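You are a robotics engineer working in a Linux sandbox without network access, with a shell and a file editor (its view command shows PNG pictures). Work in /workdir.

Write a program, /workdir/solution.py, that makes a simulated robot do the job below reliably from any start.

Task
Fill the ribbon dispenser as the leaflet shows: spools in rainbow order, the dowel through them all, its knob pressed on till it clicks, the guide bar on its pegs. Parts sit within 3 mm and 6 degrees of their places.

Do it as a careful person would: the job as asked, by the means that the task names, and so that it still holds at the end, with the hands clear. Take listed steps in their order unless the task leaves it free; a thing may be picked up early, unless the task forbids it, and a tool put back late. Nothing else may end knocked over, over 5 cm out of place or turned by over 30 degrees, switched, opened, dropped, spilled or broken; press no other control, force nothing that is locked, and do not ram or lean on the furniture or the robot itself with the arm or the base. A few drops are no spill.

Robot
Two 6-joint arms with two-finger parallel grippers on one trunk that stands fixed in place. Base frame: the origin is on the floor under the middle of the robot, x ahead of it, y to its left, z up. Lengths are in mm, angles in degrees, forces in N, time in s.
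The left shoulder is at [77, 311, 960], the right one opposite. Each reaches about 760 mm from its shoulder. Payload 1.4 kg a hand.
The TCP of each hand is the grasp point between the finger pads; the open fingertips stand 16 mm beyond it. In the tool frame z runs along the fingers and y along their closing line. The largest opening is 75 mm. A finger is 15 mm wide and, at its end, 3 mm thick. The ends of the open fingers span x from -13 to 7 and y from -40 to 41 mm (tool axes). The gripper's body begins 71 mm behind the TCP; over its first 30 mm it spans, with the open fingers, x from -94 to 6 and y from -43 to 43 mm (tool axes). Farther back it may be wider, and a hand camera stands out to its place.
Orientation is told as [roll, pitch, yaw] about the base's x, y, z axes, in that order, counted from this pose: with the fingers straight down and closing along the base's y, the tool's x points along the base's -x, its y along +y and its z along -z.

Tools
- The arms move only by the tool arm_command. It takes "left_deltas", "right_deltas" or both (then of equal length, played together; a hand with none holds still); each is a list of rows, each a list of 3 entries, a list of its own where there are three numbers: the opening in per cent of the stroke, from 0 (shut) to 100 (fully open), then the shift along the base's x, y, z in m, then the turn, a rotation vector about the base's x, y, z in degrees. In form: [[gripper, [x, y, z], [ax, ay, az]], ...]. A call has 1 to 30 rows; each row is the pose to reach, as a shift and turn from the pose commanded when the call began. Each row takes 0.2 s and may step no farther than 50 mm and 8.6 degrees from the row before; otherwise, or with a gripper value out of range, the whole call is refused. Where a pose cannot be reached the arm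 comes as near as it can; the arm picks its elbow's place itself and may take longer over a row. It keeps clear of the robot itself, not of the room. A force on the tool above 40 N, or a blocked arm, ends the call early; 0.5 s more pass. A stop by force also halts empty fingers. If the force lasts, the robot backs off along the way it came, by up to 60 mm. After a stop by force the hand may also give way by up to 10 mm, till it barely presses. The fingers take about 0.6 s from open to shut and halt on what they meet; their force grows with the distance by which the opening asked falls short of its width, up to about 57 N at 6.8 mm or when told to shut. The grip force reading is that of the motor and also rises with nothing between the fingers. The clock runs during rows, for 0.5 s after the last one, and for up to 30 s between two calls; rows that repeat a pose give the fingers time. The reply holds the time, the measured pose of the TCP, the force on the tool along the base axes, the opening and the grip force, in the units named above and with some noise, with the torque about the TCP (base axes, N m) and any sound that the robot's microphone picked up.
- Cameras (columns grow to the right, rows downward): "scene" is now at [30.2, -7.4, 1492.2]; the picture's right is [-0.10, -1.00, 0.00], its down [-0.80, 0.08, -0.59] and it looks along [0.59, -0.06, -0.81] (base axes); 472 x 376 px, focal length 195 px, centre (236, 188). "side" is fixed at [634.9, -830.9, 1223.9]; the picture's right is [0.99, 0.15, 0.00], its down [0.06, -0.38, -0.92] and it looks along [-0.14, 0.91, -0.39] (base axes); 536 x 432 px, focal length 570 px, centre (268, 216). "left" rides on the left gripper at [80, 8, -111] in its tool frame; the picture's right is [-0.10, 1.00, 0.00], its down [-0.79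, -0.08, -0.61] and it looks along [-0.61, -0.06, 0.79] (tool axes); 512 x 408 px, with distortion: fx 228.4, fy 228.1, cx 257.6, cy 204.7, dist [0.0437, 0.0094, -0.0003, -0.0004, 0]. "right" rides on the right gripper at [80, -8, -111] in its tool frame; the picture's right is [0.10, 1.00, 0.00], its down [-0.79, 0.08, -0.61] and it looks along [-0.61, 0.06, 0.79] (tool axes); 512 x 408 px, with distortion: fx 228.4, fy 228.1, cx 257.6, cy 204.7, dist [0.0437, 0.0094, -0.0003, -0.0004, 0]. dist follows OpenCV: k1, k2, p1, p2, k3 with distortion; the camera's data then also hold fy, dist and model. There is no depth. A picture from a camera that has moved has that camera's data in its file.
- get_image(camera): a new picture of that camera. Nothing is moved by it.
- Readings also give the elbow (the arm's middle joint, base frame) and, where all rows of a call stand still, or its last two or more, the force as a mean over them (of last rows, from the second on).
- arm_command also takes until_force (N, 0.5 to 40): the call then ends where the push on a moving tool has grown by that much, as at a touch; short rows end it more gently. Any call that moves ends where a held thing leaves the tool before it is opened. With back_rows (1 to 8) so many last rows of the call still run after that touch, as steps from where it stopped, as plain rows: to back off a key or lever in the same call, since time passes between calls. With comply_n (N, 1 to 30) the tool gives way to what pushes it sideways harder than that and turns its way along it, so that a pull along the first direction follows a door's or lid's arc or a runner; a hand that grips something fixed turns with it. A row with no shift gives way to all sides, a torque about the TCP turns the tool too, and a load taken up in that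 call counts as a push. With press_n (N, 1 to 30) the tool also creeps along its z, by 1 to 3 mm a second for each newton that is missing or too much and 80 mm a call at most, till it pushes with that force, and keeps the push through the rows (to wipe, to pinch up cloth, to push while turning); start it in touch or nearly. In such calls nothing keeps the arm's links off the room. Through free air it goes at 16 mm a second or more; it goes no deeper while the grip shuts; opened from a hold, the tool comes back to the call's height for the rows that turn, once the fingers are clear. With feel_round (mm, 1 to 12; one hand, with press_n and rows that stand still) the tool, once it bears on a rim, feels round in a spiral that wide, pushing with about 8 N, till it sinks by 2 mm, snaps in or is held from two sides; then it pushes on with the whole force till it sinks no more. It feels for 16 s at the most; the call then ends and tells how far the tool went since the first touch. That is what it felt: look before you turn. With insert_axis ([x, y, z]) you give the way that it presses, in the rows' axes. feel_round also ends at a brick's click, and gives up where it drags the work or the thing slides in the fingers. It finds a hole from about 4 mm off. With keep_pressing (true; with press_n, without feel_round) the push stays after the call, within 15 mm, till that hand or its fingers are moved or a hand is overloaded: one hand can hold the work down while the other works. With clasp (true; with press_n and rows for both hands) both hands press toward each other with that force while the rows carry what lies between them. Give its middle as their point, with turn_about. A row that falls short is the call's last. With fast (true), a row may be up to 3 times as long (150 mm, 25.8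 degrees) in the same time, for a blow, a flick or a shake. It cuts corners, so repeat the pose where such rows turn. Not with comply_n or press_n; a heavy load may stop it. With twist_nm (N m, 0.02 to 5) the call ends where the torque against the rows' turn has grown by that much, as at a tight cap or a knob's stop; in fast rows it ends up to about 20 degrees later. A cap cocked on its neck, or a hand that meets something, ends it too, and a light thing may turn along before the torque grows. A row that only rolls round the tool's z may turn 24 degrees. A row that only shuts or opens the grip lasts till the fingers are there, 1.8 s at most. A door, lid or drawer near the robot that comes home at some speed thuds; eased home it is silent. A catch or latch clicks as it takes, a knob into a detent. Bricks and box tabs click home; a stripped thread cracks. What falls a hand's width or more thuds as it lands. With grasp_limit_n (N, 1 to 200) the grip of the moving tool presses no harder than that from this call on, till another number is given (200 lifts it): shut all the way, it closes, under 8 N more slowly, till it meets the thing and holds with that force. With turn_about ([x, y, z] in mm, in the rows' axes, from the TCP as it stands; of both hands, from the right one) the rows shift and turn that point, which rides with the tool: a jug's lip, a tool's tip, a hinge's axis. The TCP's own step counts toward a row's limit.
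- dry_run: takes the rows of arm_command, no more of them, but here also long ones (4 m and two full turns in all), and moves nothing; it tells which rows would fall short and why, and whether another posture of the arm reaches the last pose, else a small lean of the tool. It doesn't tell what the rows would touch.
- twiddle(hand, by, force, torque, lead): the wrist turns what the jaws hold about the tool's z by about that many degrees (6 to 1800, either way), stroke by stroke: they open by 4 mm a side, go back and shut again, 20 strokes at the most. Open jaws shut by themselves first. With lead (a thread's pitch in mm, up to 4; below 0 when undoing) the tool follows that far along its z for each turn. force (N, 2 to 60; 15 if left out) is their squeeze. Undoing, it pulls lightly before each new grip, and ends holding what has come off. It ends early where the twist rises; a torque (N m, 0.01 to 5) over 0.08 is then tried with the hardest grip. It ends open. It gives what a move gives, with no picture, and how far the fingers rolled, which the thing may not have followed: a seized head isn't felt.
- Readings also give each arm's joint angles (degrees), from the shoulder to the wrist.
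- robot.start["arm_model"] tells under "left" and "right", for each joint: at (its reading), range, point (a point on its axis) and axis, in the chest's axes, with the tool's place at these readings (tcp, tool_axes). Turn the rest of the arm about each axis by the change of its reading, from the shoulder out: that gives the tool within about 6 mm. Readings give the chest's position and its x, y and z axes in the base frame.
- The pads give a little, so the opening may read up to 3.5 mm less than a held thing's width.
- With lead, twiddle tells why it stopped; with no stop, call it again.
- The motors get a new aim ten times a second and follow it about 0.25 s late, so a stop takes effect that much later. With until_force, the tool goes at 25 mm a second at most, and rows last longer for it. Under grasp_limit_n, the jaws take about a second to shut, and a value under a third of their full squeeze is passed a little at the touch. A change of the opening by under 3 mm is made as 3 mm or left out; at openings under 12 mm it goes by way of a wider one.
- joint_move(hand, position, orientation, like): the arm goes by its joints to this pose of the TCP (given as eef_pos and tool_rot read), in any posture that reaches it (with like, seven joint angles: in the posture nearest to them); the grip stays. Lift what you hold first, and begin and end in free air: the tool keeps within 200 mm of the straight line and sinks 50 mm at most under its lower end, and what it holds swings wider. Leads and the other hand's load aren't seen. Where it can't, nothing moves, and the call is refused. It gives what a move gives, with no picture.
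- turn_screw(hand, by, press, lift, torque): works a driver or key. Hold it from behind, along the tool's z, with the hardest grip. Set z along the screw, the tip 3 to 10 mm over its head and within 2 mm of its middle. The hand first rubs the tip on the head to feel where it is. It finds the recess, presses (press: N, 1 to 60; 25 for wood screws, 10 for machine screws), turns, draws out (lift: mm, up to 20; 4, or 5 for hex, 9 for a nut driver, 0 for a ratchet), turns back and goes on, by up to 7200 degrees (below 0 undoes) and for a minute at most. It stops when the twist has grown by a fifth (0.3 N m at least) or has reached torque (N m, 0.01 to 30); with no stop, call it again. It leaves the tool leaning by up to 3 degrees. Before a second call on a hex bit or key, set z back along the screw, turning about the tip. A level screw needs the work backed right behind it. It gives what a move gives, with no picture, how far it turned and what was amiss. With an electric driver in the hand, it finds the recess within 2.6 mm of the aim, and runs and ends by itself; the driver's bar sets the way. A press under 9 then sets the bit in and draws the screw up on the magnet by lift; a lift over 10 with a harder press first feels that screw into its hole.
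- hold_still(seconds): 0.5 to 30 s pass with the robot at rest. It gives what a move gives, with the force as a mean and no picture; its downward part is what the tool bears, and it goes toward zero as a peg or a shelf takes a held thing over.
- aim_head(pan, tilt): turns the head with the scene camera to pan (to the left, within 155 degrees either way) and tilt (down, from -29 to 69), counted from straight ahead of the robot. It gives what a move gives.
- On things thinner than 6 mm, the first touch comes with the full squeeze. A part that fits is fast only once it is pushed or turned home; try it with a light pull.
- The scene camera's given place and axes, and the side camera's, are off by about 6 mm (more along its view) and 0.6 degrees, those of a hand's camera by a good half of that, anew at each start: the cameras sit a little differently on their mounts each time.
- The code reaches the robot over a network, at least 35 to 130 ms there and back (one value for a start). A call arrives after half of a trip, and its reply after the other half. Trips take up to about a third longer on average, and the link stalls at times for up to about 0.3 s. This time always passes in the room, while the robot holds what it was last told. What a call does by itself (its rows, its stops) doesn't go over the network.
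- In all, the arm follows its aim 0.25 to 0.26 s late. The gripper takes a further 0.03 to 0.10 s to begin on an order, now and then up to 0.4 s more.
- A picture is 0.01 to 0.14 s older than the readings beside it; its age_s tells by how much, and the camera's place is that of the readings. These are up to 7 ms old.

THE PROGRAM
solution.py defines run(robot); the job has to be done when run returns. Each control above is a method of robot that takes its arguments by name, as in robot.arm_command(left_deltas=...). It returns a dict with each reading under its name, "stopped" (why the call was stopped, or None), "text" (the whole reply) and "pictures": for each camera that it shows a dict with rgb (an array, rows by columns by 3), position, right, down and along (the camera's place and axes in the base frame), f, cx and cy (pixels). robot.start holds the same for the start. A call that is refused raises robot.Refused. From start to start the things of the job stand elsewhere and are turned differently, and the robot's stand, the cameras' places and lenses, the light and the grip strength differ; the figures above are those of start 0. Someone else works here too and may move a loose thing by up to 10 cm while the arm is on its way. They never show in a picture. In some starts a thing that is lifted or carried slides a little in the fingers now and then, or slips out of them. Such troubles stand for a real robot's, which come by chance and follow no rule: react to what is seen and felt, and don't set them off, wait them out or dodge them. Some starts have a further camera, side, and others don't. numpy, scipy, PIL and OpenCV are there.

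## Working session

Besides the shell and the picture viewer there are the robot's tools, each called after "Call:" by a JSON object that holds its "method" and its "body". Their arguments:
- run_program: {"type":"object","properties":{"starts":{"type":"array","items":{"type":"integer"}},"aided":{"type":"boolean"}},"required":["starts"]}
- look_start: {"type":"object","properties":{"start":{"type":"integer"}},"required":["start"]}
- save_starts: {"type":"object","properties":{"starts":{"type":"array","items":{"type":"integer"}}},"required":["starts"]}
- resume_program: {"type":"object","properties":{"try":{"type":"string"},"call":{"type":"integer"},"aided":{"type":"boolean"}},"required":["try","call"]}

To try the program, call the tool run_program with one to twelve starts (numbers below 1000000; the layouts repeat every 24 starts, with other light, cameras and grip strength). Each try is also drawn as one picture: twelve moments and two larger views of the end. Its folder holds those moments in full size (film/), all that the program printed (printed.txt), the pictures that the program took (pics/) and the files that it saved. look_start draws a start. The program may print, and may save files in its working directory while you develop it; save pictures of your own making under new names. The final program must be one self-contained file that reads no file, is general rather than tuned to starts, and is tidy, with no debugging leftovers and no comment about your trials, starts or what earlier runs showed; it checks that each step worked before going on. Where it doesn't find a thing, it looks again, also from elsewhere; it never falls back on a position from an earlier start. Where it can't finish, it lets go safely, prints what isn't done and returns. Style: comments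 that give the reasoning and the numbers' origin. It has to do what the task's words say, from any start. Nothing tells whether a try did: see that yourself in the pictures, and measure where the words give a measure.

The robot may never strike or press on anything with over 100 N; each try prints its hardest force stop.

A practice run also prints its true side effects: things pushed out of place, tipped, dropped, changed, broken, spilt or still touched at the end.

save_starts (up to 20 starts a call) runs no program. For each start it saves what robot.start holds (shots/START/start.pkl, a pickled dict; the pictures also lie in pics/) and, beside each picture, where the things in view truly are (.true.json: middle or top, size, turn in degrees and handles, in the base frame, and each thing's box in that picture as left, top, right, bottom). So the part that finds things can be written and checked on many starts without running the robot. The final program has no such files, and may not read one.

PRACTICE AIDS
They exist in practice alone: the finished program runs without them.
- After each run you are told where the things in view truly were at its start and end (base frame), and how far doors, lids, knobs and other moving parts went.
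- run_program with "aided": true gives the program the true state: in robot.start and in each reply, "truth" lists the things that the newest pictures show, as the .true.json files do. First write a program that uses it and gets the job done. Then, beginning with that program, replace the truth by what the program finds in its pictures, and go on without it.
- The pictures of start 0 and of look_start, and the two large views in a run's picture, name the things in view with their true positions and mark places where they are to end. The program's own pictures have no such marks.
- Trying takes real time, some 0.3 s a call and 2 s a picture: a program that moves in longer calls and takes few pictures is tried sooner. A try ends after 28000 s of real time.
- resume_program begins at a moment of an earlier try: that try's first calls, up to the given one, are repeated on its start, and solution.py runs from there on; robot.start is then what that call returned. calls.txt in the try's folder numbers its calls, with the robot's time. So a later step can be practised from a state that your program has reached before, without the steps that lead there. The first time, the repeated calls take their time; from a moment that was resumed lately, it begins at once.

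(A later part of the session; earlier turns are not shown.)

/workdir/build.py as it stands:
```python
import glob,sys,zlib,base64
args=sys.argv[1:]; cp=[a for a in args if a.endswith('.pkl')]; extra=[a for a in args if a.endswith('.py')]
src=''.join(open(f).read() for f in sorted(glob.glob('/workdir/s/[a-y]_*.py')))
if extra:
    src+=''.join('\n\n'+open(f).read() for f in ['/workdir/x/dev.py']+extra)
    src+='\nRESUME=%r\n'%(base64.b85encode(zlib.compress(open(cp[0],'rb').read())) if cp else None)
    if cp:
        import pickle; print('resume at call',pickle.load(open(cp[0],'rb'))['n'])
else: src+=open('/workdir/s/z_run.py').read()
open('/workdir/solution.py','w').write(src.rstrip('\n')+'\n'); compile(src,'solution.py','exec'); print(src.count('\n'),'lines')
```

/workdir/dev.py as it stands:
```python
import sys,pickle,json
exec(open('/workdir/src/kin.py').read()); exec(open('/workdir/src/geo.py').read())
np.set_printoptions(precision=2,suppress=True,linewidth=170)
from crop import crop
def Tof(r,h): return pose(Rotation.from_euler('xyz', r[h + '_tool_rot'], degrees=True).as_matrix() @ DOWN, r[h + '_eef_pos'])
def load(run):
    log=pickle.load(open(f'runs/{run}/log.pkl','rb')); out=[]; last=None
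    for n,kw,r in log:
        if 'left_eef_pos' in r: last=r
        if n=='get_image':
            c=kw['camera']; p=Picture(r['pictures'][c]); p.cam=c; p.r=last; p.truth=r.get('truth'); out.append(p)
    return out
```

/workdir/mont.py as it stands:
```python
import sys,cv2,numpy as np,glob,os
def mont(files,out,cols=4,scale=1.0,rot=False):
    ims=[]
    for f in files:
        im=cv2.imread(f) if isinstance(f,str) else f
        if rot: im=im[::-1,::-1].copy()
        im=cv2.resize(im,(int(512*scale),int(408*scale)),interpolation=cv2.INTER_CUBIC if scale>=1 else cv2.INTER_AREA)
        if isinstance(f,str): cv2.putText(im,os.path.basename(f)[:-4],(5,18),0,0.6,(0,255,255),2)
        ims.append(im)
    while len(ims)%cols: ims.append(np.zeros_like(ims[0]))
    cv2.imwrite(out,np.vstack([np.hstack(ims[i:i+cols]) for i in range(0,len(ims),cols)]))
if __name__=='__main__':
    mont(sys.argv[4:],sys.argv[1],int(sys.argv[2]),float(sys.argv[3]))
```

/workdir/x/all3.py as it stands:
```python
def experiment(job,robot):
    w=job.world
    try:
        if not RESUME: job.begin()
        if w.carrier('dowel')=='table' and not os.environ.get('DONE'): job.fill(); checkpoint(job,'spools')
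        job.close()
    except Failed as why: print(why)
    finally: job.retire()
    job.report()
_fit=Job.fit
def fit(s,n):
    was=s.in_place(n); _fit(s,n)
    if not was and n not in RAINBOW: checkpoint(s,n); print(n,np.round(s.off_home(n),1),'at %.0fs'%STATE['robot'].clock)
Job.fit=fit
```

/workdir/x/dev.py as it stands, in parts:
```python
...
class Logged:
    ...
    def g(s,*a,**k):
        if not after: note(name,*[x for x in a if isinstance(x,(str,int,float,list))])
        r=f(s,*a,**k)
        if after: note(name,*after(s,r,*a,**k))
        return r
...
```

Call:
{"method": "run_program", "body": {"starts": [157,158,159,160,161,162,163,164,165,166,167,168]}}

```text
start 157: the program ran to its end; ended at 739 s after 316 calls; force stops 0; side effects: none; picture: runs/029_start157/film.png
truly, at the start (base frame, mm): dispenser cradle middle [540.0, 52.0, 773.0], turned -82.0 degrees; red satin spool middle [537.0, -201.0, 774.0], turned -152.0 degrees; orange satin spool middle [443.0, 295.0, 774.0], turned -172.0 degrees; yellow satin spool middle [458.0, 188.0, 774.0], turned 8.0 degrees; green satin spool middle [512.0, -154.0, 774.0], turned 27.0 degrees; blue satin spool middle [451.0, 242.0, 774.0], turned -172.0 degrees; purple satin spool middle [562.0, -249.0, 774.0], turned 27.0 degrees; spool dowel middle [695.0, -136.0, 759.0], turned -26.0 degrees; guide bar middle [477.0, -27.0, 750.0], turned -93.0 degrees; end knob middle [506.0, 415.0, 750.0], turned 4.0 degrees; spool holder middle [451.0, 242.0, 749.0], turned -82.0 degrees; grooved post middle [577.0, -548.0, 814.0], turned -79.0 degrees; grooved post middle [629.0, -538.0, 814.0], turned -79.0 degrees; spool holder middle [537.0, -201.0, 749.0], turned -63.0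 degrees; grooved post middle [680.0, -528.0, 814.0], turned -79.0 degrees
truly, at the end (base frame, mm): dispenser cradle middle [539.0, 74.0, 773.0], turned -82.0 degrees; red satin spool middle [540.0, 145.0, 777.0], turned 8.0 degrees; orange satin spool middle [544.0, 118.0, 777.0], turned 8.0 degrees; yellow satin spool middle [549.0, 90.0, 777.0], turned 8.0 degrees; green satin spool middle [552.0, 62.0, 777.0], turned 8.0 degrees; blue satin spool middle [556.0, 34.0, 777.0], turned 8.0 degrees; purple satin spool middle [559.0, 6.0, 777.0], turned 8.0 degrees; spool dowel middle [551.0, 71.0, 776.0], turned 8.0 degrees; guide bar middle [504.0, 69.0, 758.0], turned -82.0 degrees; end knob middle [536.0, 177.0, 776.0], turned -172.0 degrees; spool holder middle [448.0, 241.0, 749.0], turned -82.0 degrees; spool holder middle [535.0, -202.0, 749.0], turned -63.0 degrees
dowel: the dowel is stuck 32 mm short
The dispenser is filled.

start 158: the program ran to its end; ended at 664 s after 276 calls; force stops 0; side effects: none; picture: runs/029_start158/film.png
truly, at the start (base frame, mm): dispenser cradle middle [511.0, 68.0, 773.0], turned -57.0 degrees; red satin spool middle [469.0, -195.0, 774.0], turned -160.0 degrees; orange satin spool middle [388.0, 360.0, 774.0], turned -166.0 degrees; yellow satin spool middle [414.0, 255.0, 774.0], turned 14.0 degrees; green satin spool middle [450.0, -144.0, 774.0], turned 20.0 degrees; blue satin spool middle [401.0, 308.0, 774.0], turned -166.0 degrees; purple satin spool middle [487.0, -246.0, 774.0], turned 20.0 degrees; spool dowel middle [681.0, -161.0, 759.0], turned -57.0 degrees; guide bar middle [403.0, 31.0, 750.0], turned -50.0 degrees; end knob middle [522.0, 329.0, 750.0], turned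 89.0 degrees; spool holder middle [401.0, 308.0, 749.0], turned -76.0 degrees; grooved post middle [507.0, -548.0, 814.0], turned -79.0 degrees; grooved post middle [558.0, -538.0, 814.0], turned -79.0 degrees; grooved post middle [609.0, -528.0, 814.0], turned -79.0 degrees; post stand middle [583.0, -533.0, 751.0], turned 11.0 degrees; spool holder middle [469.0, -195.0, 749.0], turned -70.0 degrees
truly, at the end (base frame, mm): dispenser cradle middle [510.0, 76.0, 773.0], turned -76.0 degrees; red satin spool middle [503.0, 147.0, 777.0], turned 14.0 degrees; orange satin spool middle [511.0, 119.0, 777.0], turned 14.0 degrees; yellow satin spool middle [517.0, 93.0, 777.0], turned -166.0 degrees; green satin spool middle [524.0, 65.0, 777.0], turned 15.0 degrees; blue satin spool middle [531.0, 37.0, 777.0], turned 14.0 degrees; purple satin spool middle [538.0, 10.0, 777.0], turned 14.0 degrees; spool dowel middle [522.0, 74.0, 776.0], turned -166.0 degrees; guide bar middle [476.0, 67.0, 758.0], turned -76.0 degrees; end knob middle [495.0, 178.0, 776.0], turned -166.0 degrees; spool holder middle [398.0, 307.0, 749.0], turned -76.0 degrees; spool holder middle [469.0, -195.0, 749.0], turned -71.0 degrees; grooved post middle [507.0, -548.0, 814.0], turned -79.0 degrees; grooved post middle [558.0, -538.0, 814.0], turned -79.0 degrees
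The dispenser is filled.

start 159: the program ran to its end; ended at 664 s after 290 calls; force stops 0; side effects: none; picture: runs/029_start159/film.png
truly, at the start (base frame, mm): dispenser cradle middle [527.0, 137.0, 773.0], turned -53.0 degrees; red satin spool middle [531.0, -162.0, 774.0], turned -177.0 degrees; orange satin spool middle [393.0, 372.0, 774.0], turned -133.0 degrees; yellow satin spool middle [472.0, 298.0, 774.0], turned 47.0 degrees; green satin spool middle [528.0, -108.0, 774.0], turned 3.0 degrees; blue satin spool middle [432.0, 335.0, 774.0], turned -133.0 degrees; purple satin spool middle [534.0, -216.0, 774.0], turned 3.0 degrees; spool dowel middle [732.0, -115.0, 759.0], turned -34.0 degrees; guide bar middle [496.0, 53.0, 750.0], turned -43.0 degrees; end knob middle [495.0, 412.0, 750.0], turned 65.0 degrees; spool holder middle [432.0, 335.0, 749.0], turned -43.0 degrees; grooved post middle [542.0, -513.0, 814.0], turned -79.0 degrees; grooved post middle [593.0, -503.0, 814.0], turned -79.0 degrees; grooved post middle [644.0, -493.0, 814.0], turned -79.0 degrees; post stand middle [619.0, -498.0, 751.0], turned 11.0 degrees; crown frame middle [603.0, -638.0, 749.0], turned -74.0 degrees
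truly, at the end (base frame, mm): dispenser cradle middle [543.0, 157.0, 773.0], turned -64.0 degrees; red satin spool middle [523.0, 225.0, 777.0], turned 26.0 degrees; orange satin spool middle [535.0, 200.0, 777.0], turned 26.0 degrees; yellow satin spool middle [547.0, 174.0, 777.0], turned 25.0 degrees; green satin spool middle [558.0, 149.0, 777.0], turned -154.0 degrees; blue satin spool middle [571.0, 125.0, 777.0], turned 26.0 degrees; purple satin spool middle [583.0, 99.0, 777.0], turned 26.0 degrees; spool dowel middle [555.0, 158.0, 776.0], turned 26.0 degrees; guide bar middle [511.0, 142.0, 758.0], turned -64.0 degrees; end knob middle [508.0, 255.0, 776.0], turned -154.0 degrees; spool holder middle [432.0, 334.0, 749.0], turned -42.0 degrees; grooved post middle [542.0, -513.0, 814.0], turned -79.0 degrees; spool holder middle [530.0, -162.0, 749.0], turned -87.0 degrees; grooved post middle [593.0, -503.0, 814.0], turned -79.0 degrees
The dispenser is filled.

start 160: the program ran to its end; ended at 715 s after 301 calls; force stops 0; side effects: none; picture: runs/029_start160/film.png
truly, at the start (base frame, mm): dispenser cradle middle [376.0, 406.0, 773.0], turned -20.0 degrees; red satin spool middle [512.0, 224.0, 774.0], turned -95.0 degrees; orange satin spool middle [47.0, 519.0, 774.0], turned -102.0 degrees; yellow satin spool middle [153.0, 497.0, 774.0], turned 78.0 degrees; green satin spool middle [458.0, 229.0, 774.0], turned 84.0 degrees; blue satin spool middle [100.0, 508.0, 774.0], turned -102.0 degrees; purple satin spool middle [565.0, 219.0, 774.0], turned 84.0 degrees; spool dowel middle [650.0, 386.0, 759.0], turned 19.0 degrees; guide bar middle [297.0, 366.0, 750.0], turned -28.0 degrees; end knob middle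 [211.0, 550.0, 750.0], turned 97.0 degrees; spool holder middle [100.0, 508.0, 749.0], turned -12.0 degrees; ribbon dispenser leaflet middle [528.0, 661.0, 873.0], turned -33.0 degrees; spool holder middle [512.0, 224.0, 749.0], turned -6.0 degrees; dowel rest middle [653.0, 386.0, 751.0], turned -8.0 degrees
truly, at the end (base frame, mm): dispenser cradle middle [388.0, 404.0, 773.0], turned -31.0 degrees; red satin spool middle [332.0, 450.0, 777.0], turned 59.0 degrees; orange satin spool middle [356.0, 435.0, 777.0], turned 59.0 degrees; yellow satin spool middle [381.0, 421.0, 777.0], turned 59.0 degrees; green satin spool middle [405.0, 407.0, 777.0], turned 59.0 degrees; blue satin spool middle [429.0, 392.0, 777.0], turned 59.0 degrees; purple satin spool middle [454.0, 378.0, 777.0], turned 59.0 degrees; spool dowel middle [397.0, 411.0, 776.0], turned 59.0 degrees; guide bar middle [370.0, 374.0, 758.0], turned -31.0 degrees; end knob middle [305.0, 465.0, 776.0], turned 59.0 degrees; spool holder middle [100.0, 506.0, 749.0], turned -12.0 degrees; spool holder middle [512.0, 224.0, 749.0], turned -6.0 degrees
dowel: the dowel is stuck 2 mm short
The dispenser is filled.

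start 161: the program ran to its end; ended at 764 s after 323 calls; force stops 0; side effects: none; picture: runs/029_start161/film.png
truly, at the start (base frame, mm): dispenser cradle middle [398.0, 398.0, 773.0], turned -22.0 degrees; red satin spool middle [555.0, 193.0, 774.0], turned -126.0 degrees; orange satin spool middle [201.0, 550.0, 774.0], turned -105.0 degrees; yellow satin spool middle [305.0, 521.0, 774.0], turned 75.0 degrees; green satin spool middle [512.0, 224.0, 774.0], turned 54.0 degrees; blue satin spool middle [253.0, 535.0, 774.0], turned -105.0 degrees; purple satin spool middle [599.0, 161.0, 774.0], turned 54.0 degrees; spool dowel middle [656.0, 333.0, 759.0], turned 8.0 degrees; guide bar middle [368.0, 302.0, 750.0], turned -20.0 degrees; end knob middle [219.0, 619.0, 750.0], turned 116.0 degrees; spool holder middle [253.0, 535.0, 749.0], turned -15.0 degrees; spool holder middle [555.0, 193.0, 749.0], turned -36.0 degrees
truly, at the end (base frame, mm): dispenser cradle middle [397.0, 402.0, 773.0], turned -34.0 degrees; red satin spool middle [344.0, 451.0, 777.0], turned -124.0 degrees; orange satin spool middle [367.0, 436.0, 777.0], turned 56.0 degrees; yellow satin spool middle [391.0, 420.0, 777.0], turned 56.0 degrees; green satin spool middle [414.0, 404.0, 777.0], turned -124.0 degrees; blue satin spool middle [437.0, 389.0, 777.0], turned 56.0 degrees; purple satin spool middle [460.0, 373.0, 777.0], turned 56.0 degrees; spool dowel middle [406.0, 409.0, 776.0], turned 56.0 degrees; guide bar middle [377.0, 373.0, 758.0], turned -34.0 degrees; end knob middle [318.0, 469.0, 776.0], turned -124.0 degrees; spool holder middle [252.0, 532.0, 749.0], turned -16.0 degrees
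The dispenser is filled.

start 162: the program ran to its end; ended at 686 s after 300 calls; force stops 0; side effects: none; picture: runs/029_start162/film.png
truly, at the start (base frame, mm): dispenser cradle middle [427.0, 458.0, 773.0], turned -26.0 degrees; red satin spool middle [618.0, 260.0, 774.0], turned -135.0 degrees; orange satin spool middle [109.0, 551.0, 774.0], turned -90.0 degrees; yellow satin spool middle [217.0, 551.0, 774.0], turned 90.0 degrees; green satin spool middle [580.0, 299.0, 774.0], turned 44.0 degrees; blue satin spool middle [163.0, 551.0, 774.0], turned -90.0 degrees; purple satin spool middle [655.0, 221.0, 774.0], turned 44.0 degrees; spool dowel middle [669.0, 423.0, 759.0], turned -7.0 degrees; guide bar middle [261.0, 438.0, 750.0], turned -7.0 degrees; end knob middle [327.0, 576.0, 750.0], turned -27.0 degrees; spool holder middle [163.0, 551.0, 749.0], turned 0.0 degrees
truly, at the end (base frame, mm): dispenser cradle middle [419.0, 447.0, 773.0], turned -33.0 degrees; red satin spool middle [365.0, 494.0, 777.0], turned -123.0 degrees; orange satin spool middle [389.0, 479.0, 777.0], turned -123.0 degrees; yellow satin spool middle [414.0, 463.0, 777.0], turned 57.0 degrees; green satin spool middle [436.0, 449.0, 777.0], turned -123.0 degrees; blue satin spool middle [460.0, 434.0, 777.0], turned -123.0 degrees; purple satin spool middle [484.0, 418.0, 777.0], turned -123.0 degrees; spool dowel middle [429.0, 453.0, 776.0], turned 57.0 degrees; guide bar middle [400.0, 417.0, 758.0], turned -33.0 degrees; end knob middle [339.0, 511.0, 776.0], turned 57.0 degrees; spool holder middle [163.0, 549.0, 749.0], turned 1.0 degrees
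dowel: the dowel is stuck 2 mm short
The dispenser is filled.

start 163: the program ran to its end; ended at 790 s after 334 calls; force stops 0; side effects: none; picture: runs/029_start163/film.png
truly, at the start (base frame, mm): dispenser cradle middle [530.0, 143.0, 773.0], turned -89.0 degrees; red satin spool middle [521.0, -109.0, 774.0], turned -143.0 degrees; orange satin spool middle [408.0, 441.0, 774.0], turned 173.0 degrees; yellow satin spool middle [395.0, 334.0, 774.0], turned -7.0 degrees; green satin spool middle [489.0, -66.0, 774.0], turned 37.0 degrees; blue satin spool middle [401.0, 388.0, 774.0], turned 173.0 degrees; purple satin spool middle [554.0, -152.0, 774.0], turned 37.0 degrees; spool dowel middle [686.0, -9.0, 759.0], turned -36.0 degrees; guide bar middle [430.0, 150.0, 750.0], turned -89.0 degrees; end knob middle [351.0, 275.0, 750.0], turned 176.0 degrees; grooved post middle [542.0, -442.0, 814.0], turned -79.0 degrees; spool holder middle [401.0, 388.0, 749.0], turned -97.0 degrees; grooved post middle [593.0, -432.0, 814.0], turned -79.0 degrees; grooved post middle [644.0, -422.0, 814.0], turned -79.0 degrees; post stand middle [619.0, -427.0, 751.0], turned 11.0 degrees; crown frame middle [603.0, -567.0, 749.0], turned -74.0 degrees
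truly, at the end (base frame, mm): dispenser cradle middle [524.0, 152.0, 773.0], turned -80.0 degrees; red satin spool middle [523.0, 224.0, 777.0], turned 10.0 degrees; orange satin spool middle [528.0, 195.0, 777.0], turned 10.0 degrees; yellow satin spool middle [533.0, 168.0, 777.0], turned 10.0 degrees; green satin spool middle [538.0, 140.0, 777.0], turned 10.0 degrees; blue satin spool middle [542.0, 112.0, 777.0], turned 10.0 degrees; purple satin spool middle [547.0, 84.0, 777.0], turned 10.0 degrees; spool dowel middle [535.0, 149.0, 776.0], turned 10.0 degrees; guide bar middle [430.0, 141.0, 748.0], turned -83.0 degrees; end knob middle [517.0, 255.0, 776.0], turned 10.0 degrees; spool holder middle [399.0, 388.0, 749.0], turned -97.0 degrees; grooved post middle [542.0, -442.0, 814.0], turned -79.0 degrees; grooved post middle [593.0, -432.0, 814.0], turned -79.0 degrees
bar: the bar slipped out of the left hand
bar: the bar was not seen where it was expected
bar: the bar was not seen where it was expected
bar: the bar was not seen where it was expected
bar: the bar was not seen where it was expected
bar: the bar was not seen where it was expected
bar: the bar was not seen where it was expected
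bar: the bar was not seen where it was expected
bar: given up
Not done: bar

start 164: the program ran to its end; ended at 575 s after 248 calls; force stops 0; side effects: none; picture: runs/029_start164/film.png
truly, at the start (base frame, mm): dispenser cradle middle [480.0, 73.0, 773.0], turned -70.0 degrees; red satin spool middle [480.0, -147.0, 774.0], turned -131.0 degrees; orange satin spool middle [412.0, 336.0, 774.0], turned -136.0 degrees; yellow satin spool middle [486.0, 258.0, 774.0], turned 44.0 degrees; green satin spool middle [440.0, -111.0, 774.0], turned 48.0 degrees; blue satin spool middle [449.0, 297.0, 774.0], turned -136.0 degrees; purple satin spool middle [520.0, -183.0, 774.0], turned 48.0 degrees; spool dowel middle [684.0, -156.0, 759.0], turned -60.0 degrees; guide bar middle [376.0, 94.0, 750.0], turned -73.0 degrees; end knob middle [366.0, 441.0, 750.0], turned -62.0 degrees; spool holder middle [449.0, 297.0, 749.0], turned -46.0 degrees; grooved post middle [507.0, -548.0, 814.0], turned -79.0 degrees; grooved post middle [558.0, -538.0, 814.0], turned -79.0 degrees; grooved post middle [609.0, -528.0, 814.0], turned -79.0 degrees; spool holder middle [480.0, -147.0, 749.0], turned -42.0 degrees; post stand middle [583.0, -533.0, 751.0], turned 11.0 degrees
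truly, at the end (base frame, mm): dispenser cradle middle [475.0, 79.0, 773.0], turned -61.0 degrees; red satin spool middle [450.0, 146.0, 777.0], turned 29.0 degrees; orange satin spool middle [464.0, 122.0, 777.0], turned -151.0 degrees; yellow satin spool middle [478.0, 96.0, 777.0], turned 29.0 degrees; green satin spool middle [491.0, 73.0, 777.0], turned -151.0 degrees; blue satin spool middle [505.0, 47.0, 777.0], turned 29.0 degrees; purple satin spool middle [518.0, 22.0, 777.0], turned 29.0 degrees; spool dowel middle [486.0, 80.0, 776.0], turned 29.0 degrees; guide bar middle [443.0, 62.0, 758.0], turned -61.0 degrees; end knob middle [435.0, 174.0, 776.0], turned 29.0 degrees; spool holder middle [447.0, 295.0, 749.0], turned -46.0 degrees; grooved post middle [507.0, -548.0, 814.0], turned -79.0 degrees; spool holder middle [480.0, -147.0, 749.0], turned -43.0 degrees; grooved post middle [558.0, -538.0, 814.0], turned -79.0 degrees
The dispenser is filled.

start 165: the program ran to its end; ended at 653 s after 280 calls; force stops 0; side effects: none; picture: runs/029_start165/film.png
truly, at the start (base frame, mm): dispenser cradle middle [537.0, 79.0, 773.0], turned -89.0 degrees; red satin spool middle [535.0, -169.0, 774.0], turned -159.0 degrees; orange satin spool middle [497.0, 387.0, 774.0], turned 157.0 degrees; yellow satin spool middle [456.0, 287.0, 774.0], turned -23.0 degrees; green satin spool middle [515.0, -119.0, 774.0], turned 21.0 degrees; blue satin spool middle [477.0, 337.0, 774.0], turned 157.0 degrees; purple satin spool middle [554.0, -220.0, 774.0], turned 21.0 degrees; spool dowel middle [685.0, -111.0, 759.0], turned -40.0 degrees; guide bar middle [475.0, 46.0, 750.0], turned -83.0 degrees; end knob middle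 [505.0, 228.0, 750.0], turned -55.0 degrees; grooved post middle [577.0, -548.0, 814.0], turned -79.0 degrees; spool holder middle [477.0, 337.0, 749.0], turned -113.0 degrees; grooved post middle [629.0, -538.0, 814.0], turned -79.0 degrees; grooved post middle [680.0, -528.0, 814.0], turned -79.0 degrees
truly, at the end (base frame, mm): dispenser cradle middle [536.0, 91.0, 773.0], turned -90.0 degrees; red satin spool middle [547.0, 160.0, 777.0], turned 0.0 degrees; orange satin spool middle [547.0, 133.0, 777.0], turned 0.0 degrees; yellow satin spool middle [547.0, 105.0, 777.0], turned 0.0 degrees; green satin spool middle [547.0, 77.0, 777.0], turned -180.0 degrees; blue satin spool middle [547.0, 50.0, 777.0], turned 0.0 degrees; purple satin spool middle [547.0, 20.0, 777.0], turned 0.0 degrees; spool dowel middle [547.0, 86.0, 776.0], turned -180.0 degrees; guide bar middle [501.0, 90.0, 758.0], turned -90.0 degrees; end knob middle [547.0, 193.0, 776.0], turned 0.0 degrees; spool holder middle [474.0, 338.0, 749.0], turned -112.0 degrees; spool holder middle [533.0, -170.0, 749.0], turned -69.0 degrees
dowel: the dowel lies otherwise than planned
The dispenser is filled.

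start 166: the program ran to its end; ended at 760 s after 331 calls; force stops 0; side effects: none; picture: runs/029_start166/film.png
truly, at the start (base frame, mm): dispenser cradle middle [486.0, 124.0, 773.0], turned -94.0 degrees; red satin spool middle [528.0, -164.0, 774.0], turned -173.0 degrees; orange satin spool middle [375.0, 438.0, 774.0], turned -179.0 degrees; yellow satin spool middle [377.0, 330.0, 774.0], turned 1.0 degrees; green satin spool middle [522.0, -110.0, 774.0], turned 6.0 degrees; blue satin spool middle [376.0, 384.0, 774.0], turned -179.0 degrees; purple satin spool middle [534.0, -217.0, 774.0], turned 6.0 degrees; spool dowel middle [652.0, -29.0, 759.0], turned -25.0 degrees; guide bar middle [395.0, 136.0, 750.0], turned -81.0 degrees; end knob middle [578.0, 453.0, 750.0], turned 139.0 degrees; spool holder middle [376.0, 384.0, 749.0], turned -89.0 degrees; grooved post middle [507.0, -477.0, 814.0], turned -79.0 degrees; grooved post middle [558.0, -467.0, 814.0], turned -79.0 degrees; grooved post middle [609.0, -457.0, 814.0], turned -79.0 degrees; post stand middle [583.0, -462.0, 751.0], turned 11.0 degrees; crown frame middle [568.0, -603.0, 749.0], turned -74.0 degrees
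truly, at the end (base frame, mm): dispenser cradle middle [485.0, 150.0, 773.0], turned -77.0 degrees; red satin spool middle [479.0, 221.0, 777.0], turned 13.0 degrees; orange satin spool middle [486.0, 193.0, 777.0], turned 13.0 degrees; yellow satin spool middle [492.0, 166.0, 777.0], turned -167.0 degrees; green satin spool middle [499.0, 138.0, 777.0], turned 13.0 degrees; blue satin spool middle [505.0, 111.0, 777.0], turned 13.0 degrees; purple satin spool middle [511.0, 84.0, 777.0], turned 13.0 degrees; spool dowel middle [496.0, 148.0, 776.0], turned 13.0 degrees; guide bar middle [451.0, 142.0, 758.0], turned -77.0 degrees; end knob middle [472.0, 252.0, 776.0], turned -167.0 degrees; spool holder middle [373.0, 384.0, 749.0], turned -88.0 degrees; grooved post middle [507.0, -477.0, 814.0], turned -79.0 degrees; grooved post middle [558.0, -467.0, 814.0], turned -79.0 degrees; spool holder middle [526.0, -164.0, 749.0], turned -83.0 degrees; grooved post middle [609.0, -457.0, 814.0], turned -79.0 degrees
purple: the right hand was held up 29 mm short
dowel: the dowel is stuck 31 mm short
dowel: the dowel lies otherwise than planned
dowel: the dowel is stuck 24 mm short
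The dispenser is filled.

start 167: the program ran to its end; ended at 656 s after 293 calls; force stops 0; side effects: none; picture: runs/029_start167/film.png
truly, at the start (base frame, mm): dispenser cradle middle [389.0, 375.0, 773.0], turned -43.0 degrees; red satin spool middle [585.0, 184.0, 774.0], turned -145.0 degrees; orange satin spool middle [145.0, 527.0, 774.0], turned -125.0 degrees; yellow satin spool middle [233.0, 465.0, 774.0], turned 55.0 degrees; green satin spool middle [554.0, 229.0, 774.0], turned 35.0 degrees; blue satin spool middle [189.0, 496.0, 774.0], turned -125.0 degrees; purple satin spool middle [616.0, 140.0, 774.0], turned 35.0 degrees; spool dowel middle [700.0, 370.0, 759.0], turned -6.0 degrees; guide bar middle [372.0, 292.0, 750.0], turned -49.0 degrees; end knob middle [317.0, 600.0, 750.0], turned -39.0 degrees; spool holder middle [189.0, 496.0, 749.0], turned -35.0 degrees; spool holder middle [585.0, 184.0, 749.0], turned -55.0 degrees; ribbon dispenser leaflet middle [593.0, 660.0, 873.0], turned -32.0 degrees
truly, at the end (base frame, mm): dispenser cradle middle [408.0, 384.0, 773.0], turned -55.0 degrees; red satin spool middle [376.0, 448.0, 777.0], turned -145.0 degrees; orange satin spool middle [393.0, 425.0, 777.0], turned 35.0 degrees; yellow satin spool middle [408.0, 401.0, 777.0], turned -145.0 degrees; green satin spool middle [424.0, 379.0, 777.0], turned -145.0 degrees; blue satin spool middle [440.0, 356.0, 777.0], turned 35.0 degrees; purple satin spool middle [456.0, 332.0, 777.0], turned -145.0 degrees; spool dowel middle [419.0, 386.0, 776.0], turned 35.0 degrees; guide bar middle [378.0, 364.0, 758.0], turned -55.0 degrees; end knob middle [358.0, 474.0, 776.0], turned 35.0 degrees; spool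 holder middle [187.0, 493.0, 749.0], turned -34.0 degrees
The dispenser is filled.

start 168: the program ran to its end; ended at 722 s after 312 calls; force stops 0; side effects: none; picture: runs/029_start168/film.png
truly, at the start (base frame, mm): dispenser cradle middle [554.0, 48.0, 773.0], turned -107.0 degrees; red satin spool middle [529.0, -202.0, 774.0], turned -166.0 degrees; orange satin spool middle [478.0, 309.0, 774.0], turned -180.0 degrees; yellow satin spool middle [478.0, 201.0, 774.0], turned 0.0 degrees; green satin spool middle [516.0, -150.0, 774.0], turned 13.0 degrees; blue satin spool middle [478.0, 255.0, 774.0], turned 180.0 degrees; purple satin spool middle [541.0, -255.0, 774.0], turned 13.0 degrees; spool dowel middle [710.0, -91.0, 759.0], turned -68.0 degrees; guide bar middle [456.0, 40.0, 750.0], turned -76.0 degrees; end knob middle [599.0, 302.0, 750.0], turned 172.0 degrees; grooved post middle [577.0, -548.0, 814.0], turned -79.0 degrees; spool holder middle [478.0, 255.0, 749.0], turned -90.0 degrees; grooved post middle [629.0, -538.0, 814.0], turned -79.0 degrees; spool holder middle [529.0, -202.0, 749.0], turned -77.0 degrees; grooved post middle [680.0, -528.0, 814.0], turned -79.0 degrees; post stand middle [654.0, -533.0, 751.0], turned 11.0 degrees
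truly, at the end (base frame, mm): dispenser cradle middle [557.0, 56.0, 773.0], turned -88.0 degrees; red satin spool middle [566.0, 128.0, 777.0], turned 2.0 degrees; orange satin spool middle [566.0, 100.0, 777.0], turned 2.0 degrees; yellow satin spool middle [567.0, 71.0, 777.0], turned 2.0 degrees; green satin spool middle [569.0, 42.0, 777.0], turned 2.0 degrees; blue satin spool middle [569.0, 15.0, 777.0], turned 2.0 degrees; purple satin spool middle [570.0, -12.0, 777.0], turned 2.0 degrees; spool dowel middle [569.0, 53.0, 776.0], turned 2.0 degrees; guide bar middle [522.0, 55.0, 758.0], turned -88.0 degrees; end knob middle [565.0, 160.0, 776.0], turned -178.0 degrees; spool holder middle [476.0, 255.0, 749.0], turned -90.0 degrees; spool holder middle [527.0, -203.0, 749.0], turned -76.0 degrees
The dispenser is filled.
```

View /workdir/runs/029_start163/film.png

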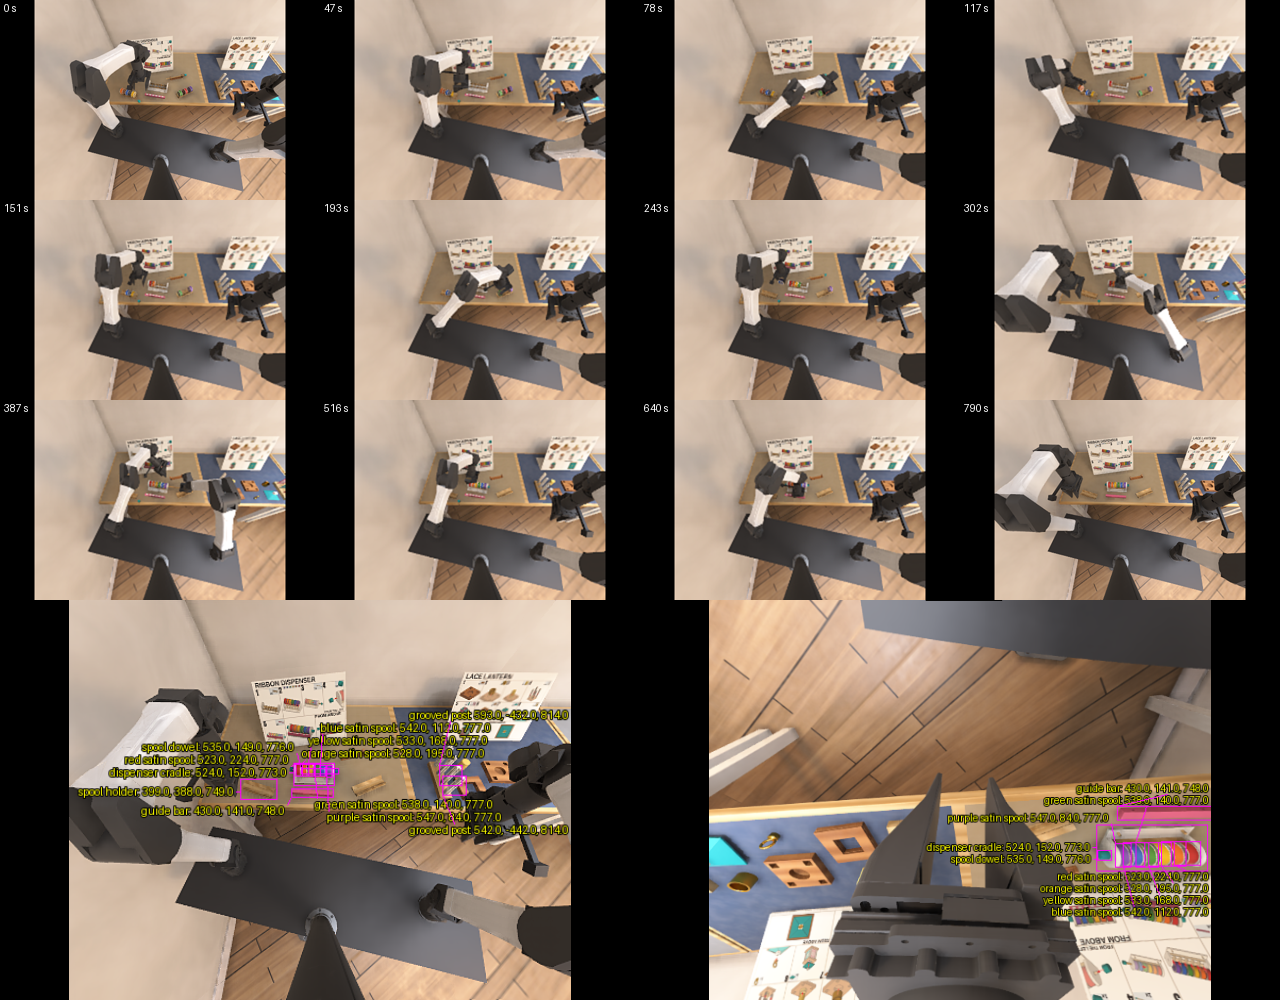

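```bash
cd /workdir; ls runs/029_start163 runs/029_start163/pics | tail -50 | tr '\n' ' '; tail -n 62 runs/029_start163/calls.txt | cut -c1-70 | awk '{printf "%s | ", $0} NR%3==0 {print ""}'
```

```text
304_right.json 304_right.png 309_right.json 309_right.png 312_right.json 312_right.png 317_left.json 317_left.png 319_left.json 319_left.png 327_left.json 327_left.png 330_left.json 330_left.png 333_left.json 333_left.png 337_left.json 337_left.png 339_left.json 339_left.png 342_left.json 342_left.png 344_left.json 344_left.png 346_left.json 346_left.png 349_left.json 349_left.png 352_left.json 352_left.png 355_left.json 355_left.png 358_left.json 358_left.png 360_left.json 360_left.png 362_left.json 362_left.png 367_left.json 367_left.png 369_left.json 369_left.png 371_left.json 371_left.png 374_left.json 374_left.png 376_left.json 376_left.png 378_left.json 378_left.png 273 628.6 s arm_command | 274 631.9 s arm_command | 275 633.5 s arm_command | 
276 633.6 s get_image | 277 636.9 s arm_command | 278 637.0 s get_image | 
279 640.4 s arm_command | 280 641.4 s arm_command | 281 643.8 s arm_command | 
282 645.9 s arm_command | 283 647.4 s arm_command | 284 652.3 s arm_command | 
285 652.3 s get_image | 286 657.9 s arm_command | 287 659.5 s arm_command | 
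288 659.6 s get_image | 289 665.9 s arm_command | 290 667.5 s arm_command | 
291 667.5 s get_image | 292 673.6 s arm_command | 293 677.2 s arm_command | 
294 677.3 s get_image | 295 681.1 s arm_command | 296 681.2 s get_image | 
297 686.2 s arm_command | 298 689.7 s arm_command | 299 689.8 s get_image | 
300 693.5 s arm_command | 301 693.6 s get_image | 302 699.7 s arm_command | 
303 699.8 s get_image | 304 705.5 s arm_command | 305 709.1 s arm_command | 
306 709.1 s get_image | 307 713.0 s arm_command | 308 713.0 s get_image | 
309 718.9 s arm_command | 310 720.0 s arm_command | 311 720.1 s get_image | 
312 726.0 s arm_command | 313 730.3 s arm_command | 314 730.4 s get_image | 
315 735.2 s arm_command | 316 735.3 s get_image | 317 741.5 s arm_command | 
318 741.6 s get_image | 319 748.1 s arm_command | 320 752.7 s arm_command | 
321 754.2 s arm_command | 322 754.3 s get_image | 323 759.2 s arm_command | 
324 759.3 s get_image | 325 764.7 s arm_command | 326 764.8 s get_image | 
327 770.8 s arm_command | 328 774.4 s arm_command | 329 774.4 s get_image | 
330 778.0 s arm_command | 331 778.1 s get_image | 332 783.8 s arm_command | 
333 783.9 s get_image | 334 790.4 s arm_command | 
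```

```bash
cd /workdir; cat > /tmp/q.py <<'E'
import cv2,glob,numpy as np
from mont import mont
fs=sorted(glob.glob('runs/029_start163/pics/*.png'))[-20:-11]; ims=[]
for f in fs:
    im=cv2.resize(cv2.imread(f),None,fx=2,fy=2); cv2.putText(im,f.split('/')[-1],(8,36),0,1.2,(0,255,255),2); ims.append(im)
mont(ims,'pics/g.png',3,1.0)
E
python3 - < /tmp/q.py; python3 build.py x/all3.py
```

```text
2797 lines
```

View /workdir/pics/g.png

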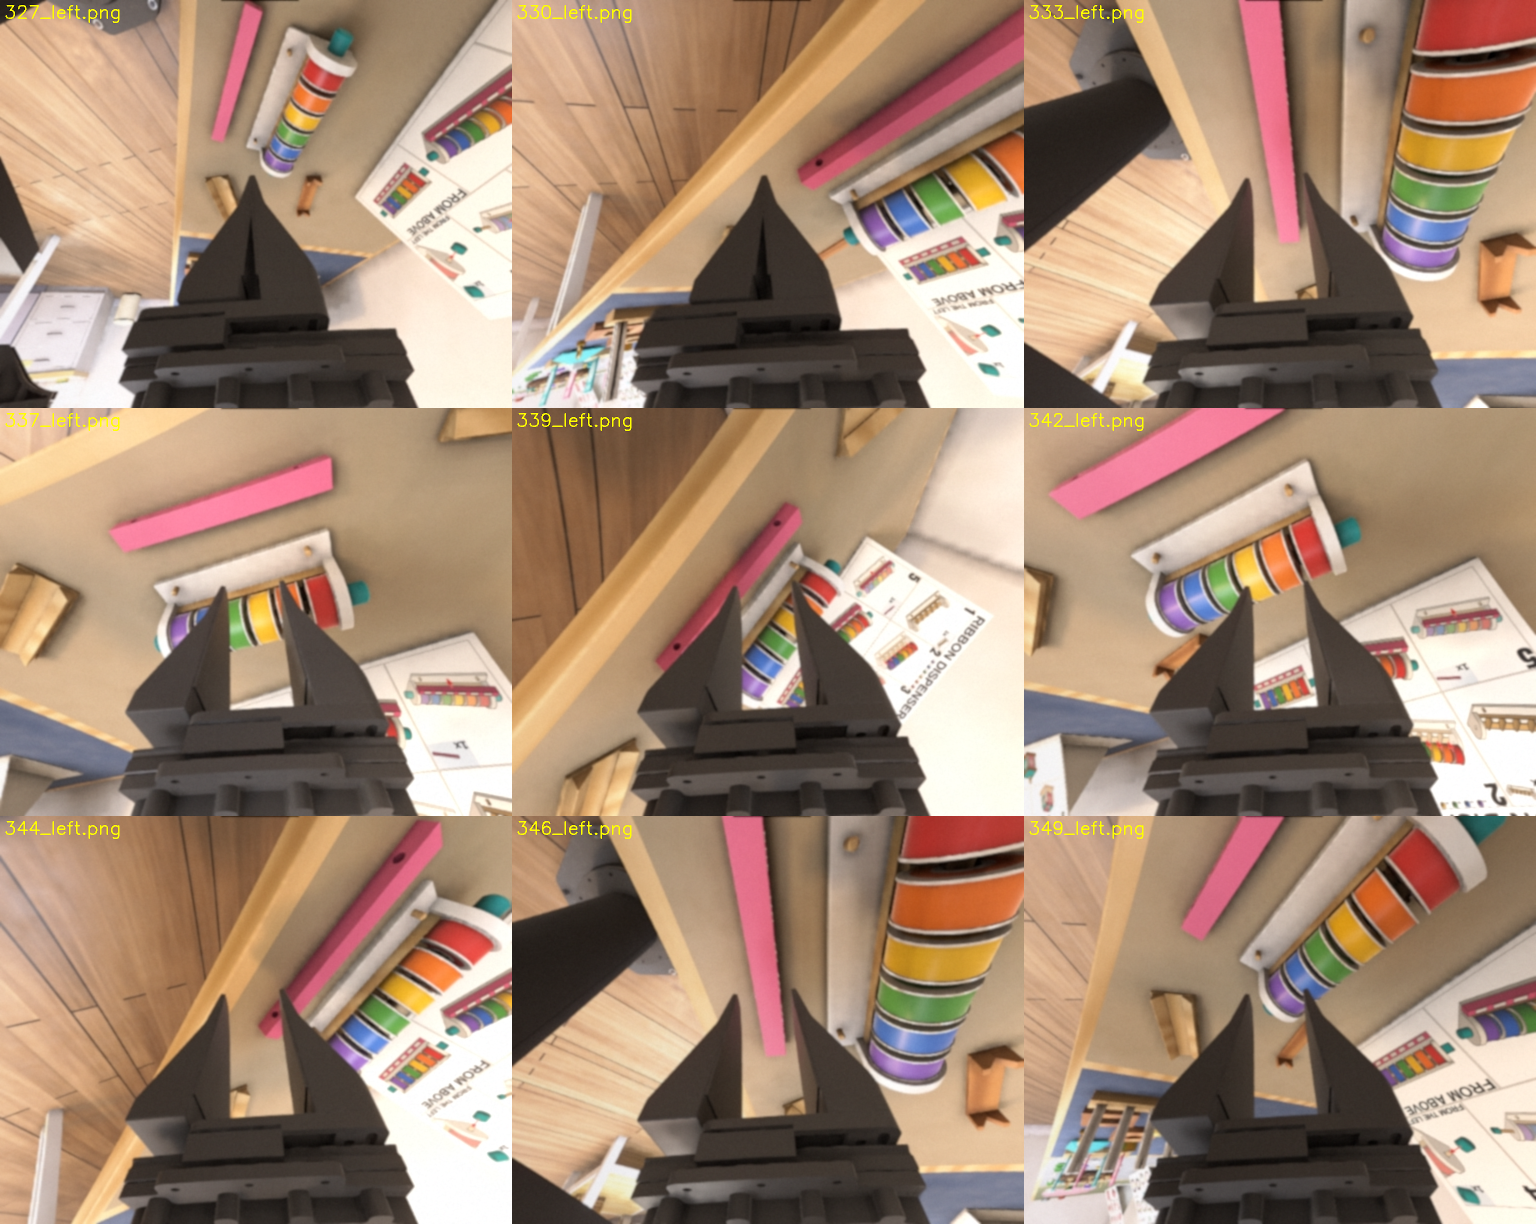

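Call:
{"method": "run_program", "body": {"starts": [163,166], "aided": true}}

```text
start 163: the program ran to its end; ended at 707 s after 305 calls; force stops 0; side effects: none; picture: runs/030_start163/film.png
truly, at the start (base frame, mm): dispenser cradle middle [530.0, 143.0, 773.0], turned -89.0 degrees; red satin spool middle [521.0, -109.0, 774.0], turned -143.0 degrees; orange satin spool middle [408.0, 441.0, 774.0], turned 173.0 degrees; yellow satin spool middle [395.0, 334.0, 774.0], turned -7.0 degrees; green satin spool middle [489.0, -66.0, 774.0], turned 37.0 degrees; blue satin spool middle [401.0, 388.0, 774.0], turned 173.0 degrees; purple satin spool middle [554.0, -152.0, 774.0], turned 37.0 degrees; spool dowel middle [686.0, -9.0, 759.0], turned -36.0 degrees; guide bar middle [430.0, 150.0, 750.0], turned -89.0 degrees; end knob middle [351.0, 275.0, 750.0], turned 176.0 degrees; grooved post middle [542.0, -442.0, 814.0], turned -79.0 degrees; spool holder middle [401.0, 388.0, 749.0], turned -97.0 degrees; grooved post middle [593.0, -432.0, 814.0], turned -79.0 degrees; grooved post middle [644.0, -422.0, 814.0], turned -79.0 degrees; post stand middle [619.0, -427.0, 751.0], turned 11.0 degrees; crown frame middle [603.0, -567.0, 749.0], turned -74.0 degrees
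truly, at the end (base frame, mm): dispenser cradle middle [528.0, 156.0, 773.0], turned -82.0 degrees; red satin spool middle [528.0, 227.0, 777.0], turned 8.0 degrees; orange satin spool middle [533.0, 199.0, 777.0], turned -172.0 degrees; yellow satin spool middle [537.0, 171.0, 777.0], turned 8.0 degrees; green satin spool middle [541.0, 144.0, 777.0], turned 7.0 degrees; blue satin spool middle [545.0, 116.0, 777.0], turned 8.0 degrees; purple satin spool middle [549.0, 87.0, 777.0], turned 8.0 degrees; spool dowel middle [539.0, 153.0, 776.0], turned 8.0 degrees; guide bar middle [493.0, 151.0, 758.0], turned -82.0 degrees; end knob middle [524.0, 259.0, 776.0], turned -172.0 degrees; spool holder middle [400.0, 388.0, 749.0], turned -97.0 degrees; grooved post middle [542.0, -442.0, 814.0], turned -79.0 degrees; grooved post middle [593.0, -432.0, 814.0], turned -79.0 degrees
dowel [1.2 0. ] at 477s
knob [0. 0.] at 610s
bar: the bar slipped out of the left hand
bar [0.7 1.3] at 695s
The dispenser is filled.
real 1374s, 100 looks, 305 calls

start 166: the program ran to its end; ended at 672 s after 298 calls; force stops 0; side effects: none; picture: runs/030_start166/film.png
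truly, at the start (base frame, mm): dispenser cradle middle [486.0, 124.0, 773.0], turned -94.0 degrees; red satin spool middle [528.0, -164.0, 774.0], turned -173.0 degrees; orange satin spool middle [375.0, 438.0, 774.0], turned -179.0 degrees; yellow satin spool middle [377.0, 330.0, 774.0], turned 1.0 degrees; green satin spool middle [522.0, -110.0, 774.0], turned 6.0 degrees; blue satin spool middle [376.0, 384.0, 774.0], turned -179.0 degrees; purple satin spool middle [534.0, -217.0, 774.0], turned 6.0 degrees; spool dowel middle [652.0, -29.0, 759.0], turned -25.0 degrees; guide bar middle [395.0, 136.0, 750.0], turned -81.0 degrees; end knob middle [578.0, 453.0, 750.0], turned 139.0 degrees; spool holder middle [376.0, 384.0, 749.0], turned -89.0 degrees; grooved post middle [507.0, -477.0, 814.0], turned -79.0 degrees; grooved post middle [558.0, -467.0, 814.0], turned -79.0 degrees; grooved post middle [609.0, -457.0, 814.0], turned -79.0 degrees; post stand middle [583.0, -462.0, 751.0], turned 11.0 degrees; crown frame middle [568.0, -603.0, 749.0], turned -74.0 degrees
truly, at the end (base frame, mm): dispenser cradle middle [480.0, 135.0, 773.0], turned -76.0 degrees; red satin spool middle [474.0, 206.0, 777.0], turned 14.0 degrees; orange satin spool middle [480.0, 179.0, 777.0], turned -166.0 degrees; yellow satin spool middle [487.0, 152.0, 777.0], turned 14.0 degrees; green satin spool middle [495.0, 124.0, 777.0], turned 14.0 degrees; blue satin spool middle [501.0, 97.0, 777.0], turned 14.0 degrees; purple satin spool middle [508.0, 69.0, 777.0], turned 14.0 degrees; spool dowel middle [492.0, 134.0, 776.0], turned 14.0 degrees; guide bar middle [446.0, 126.0, 758.0], turned -76.0 degrees; end knob middle [466.0, 238.0, 776.0], turned -166.0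 degrees; spool holder middle [374.0, 384.0, 749.0], turned -90.0 degrees; grooved post middle [507.0, -477.0, 814.0], turned -79.0 degrees; grooved post middle [558.0, -467.0, 814.0], turned -79.0 degrees; spool holder middle [523.0, -164.0, 749.0], turned -83.0 degrees; grooved post middle [609.0, -457.0, 814.0], turned -79.0 degrees
dowel [1.  0.1] at 476s
knob [0. 0.] at 603s
bar [0.5 0.3] at 664s
The dispenser is filled.
real 1281s, 98 looks, 298 calls
```

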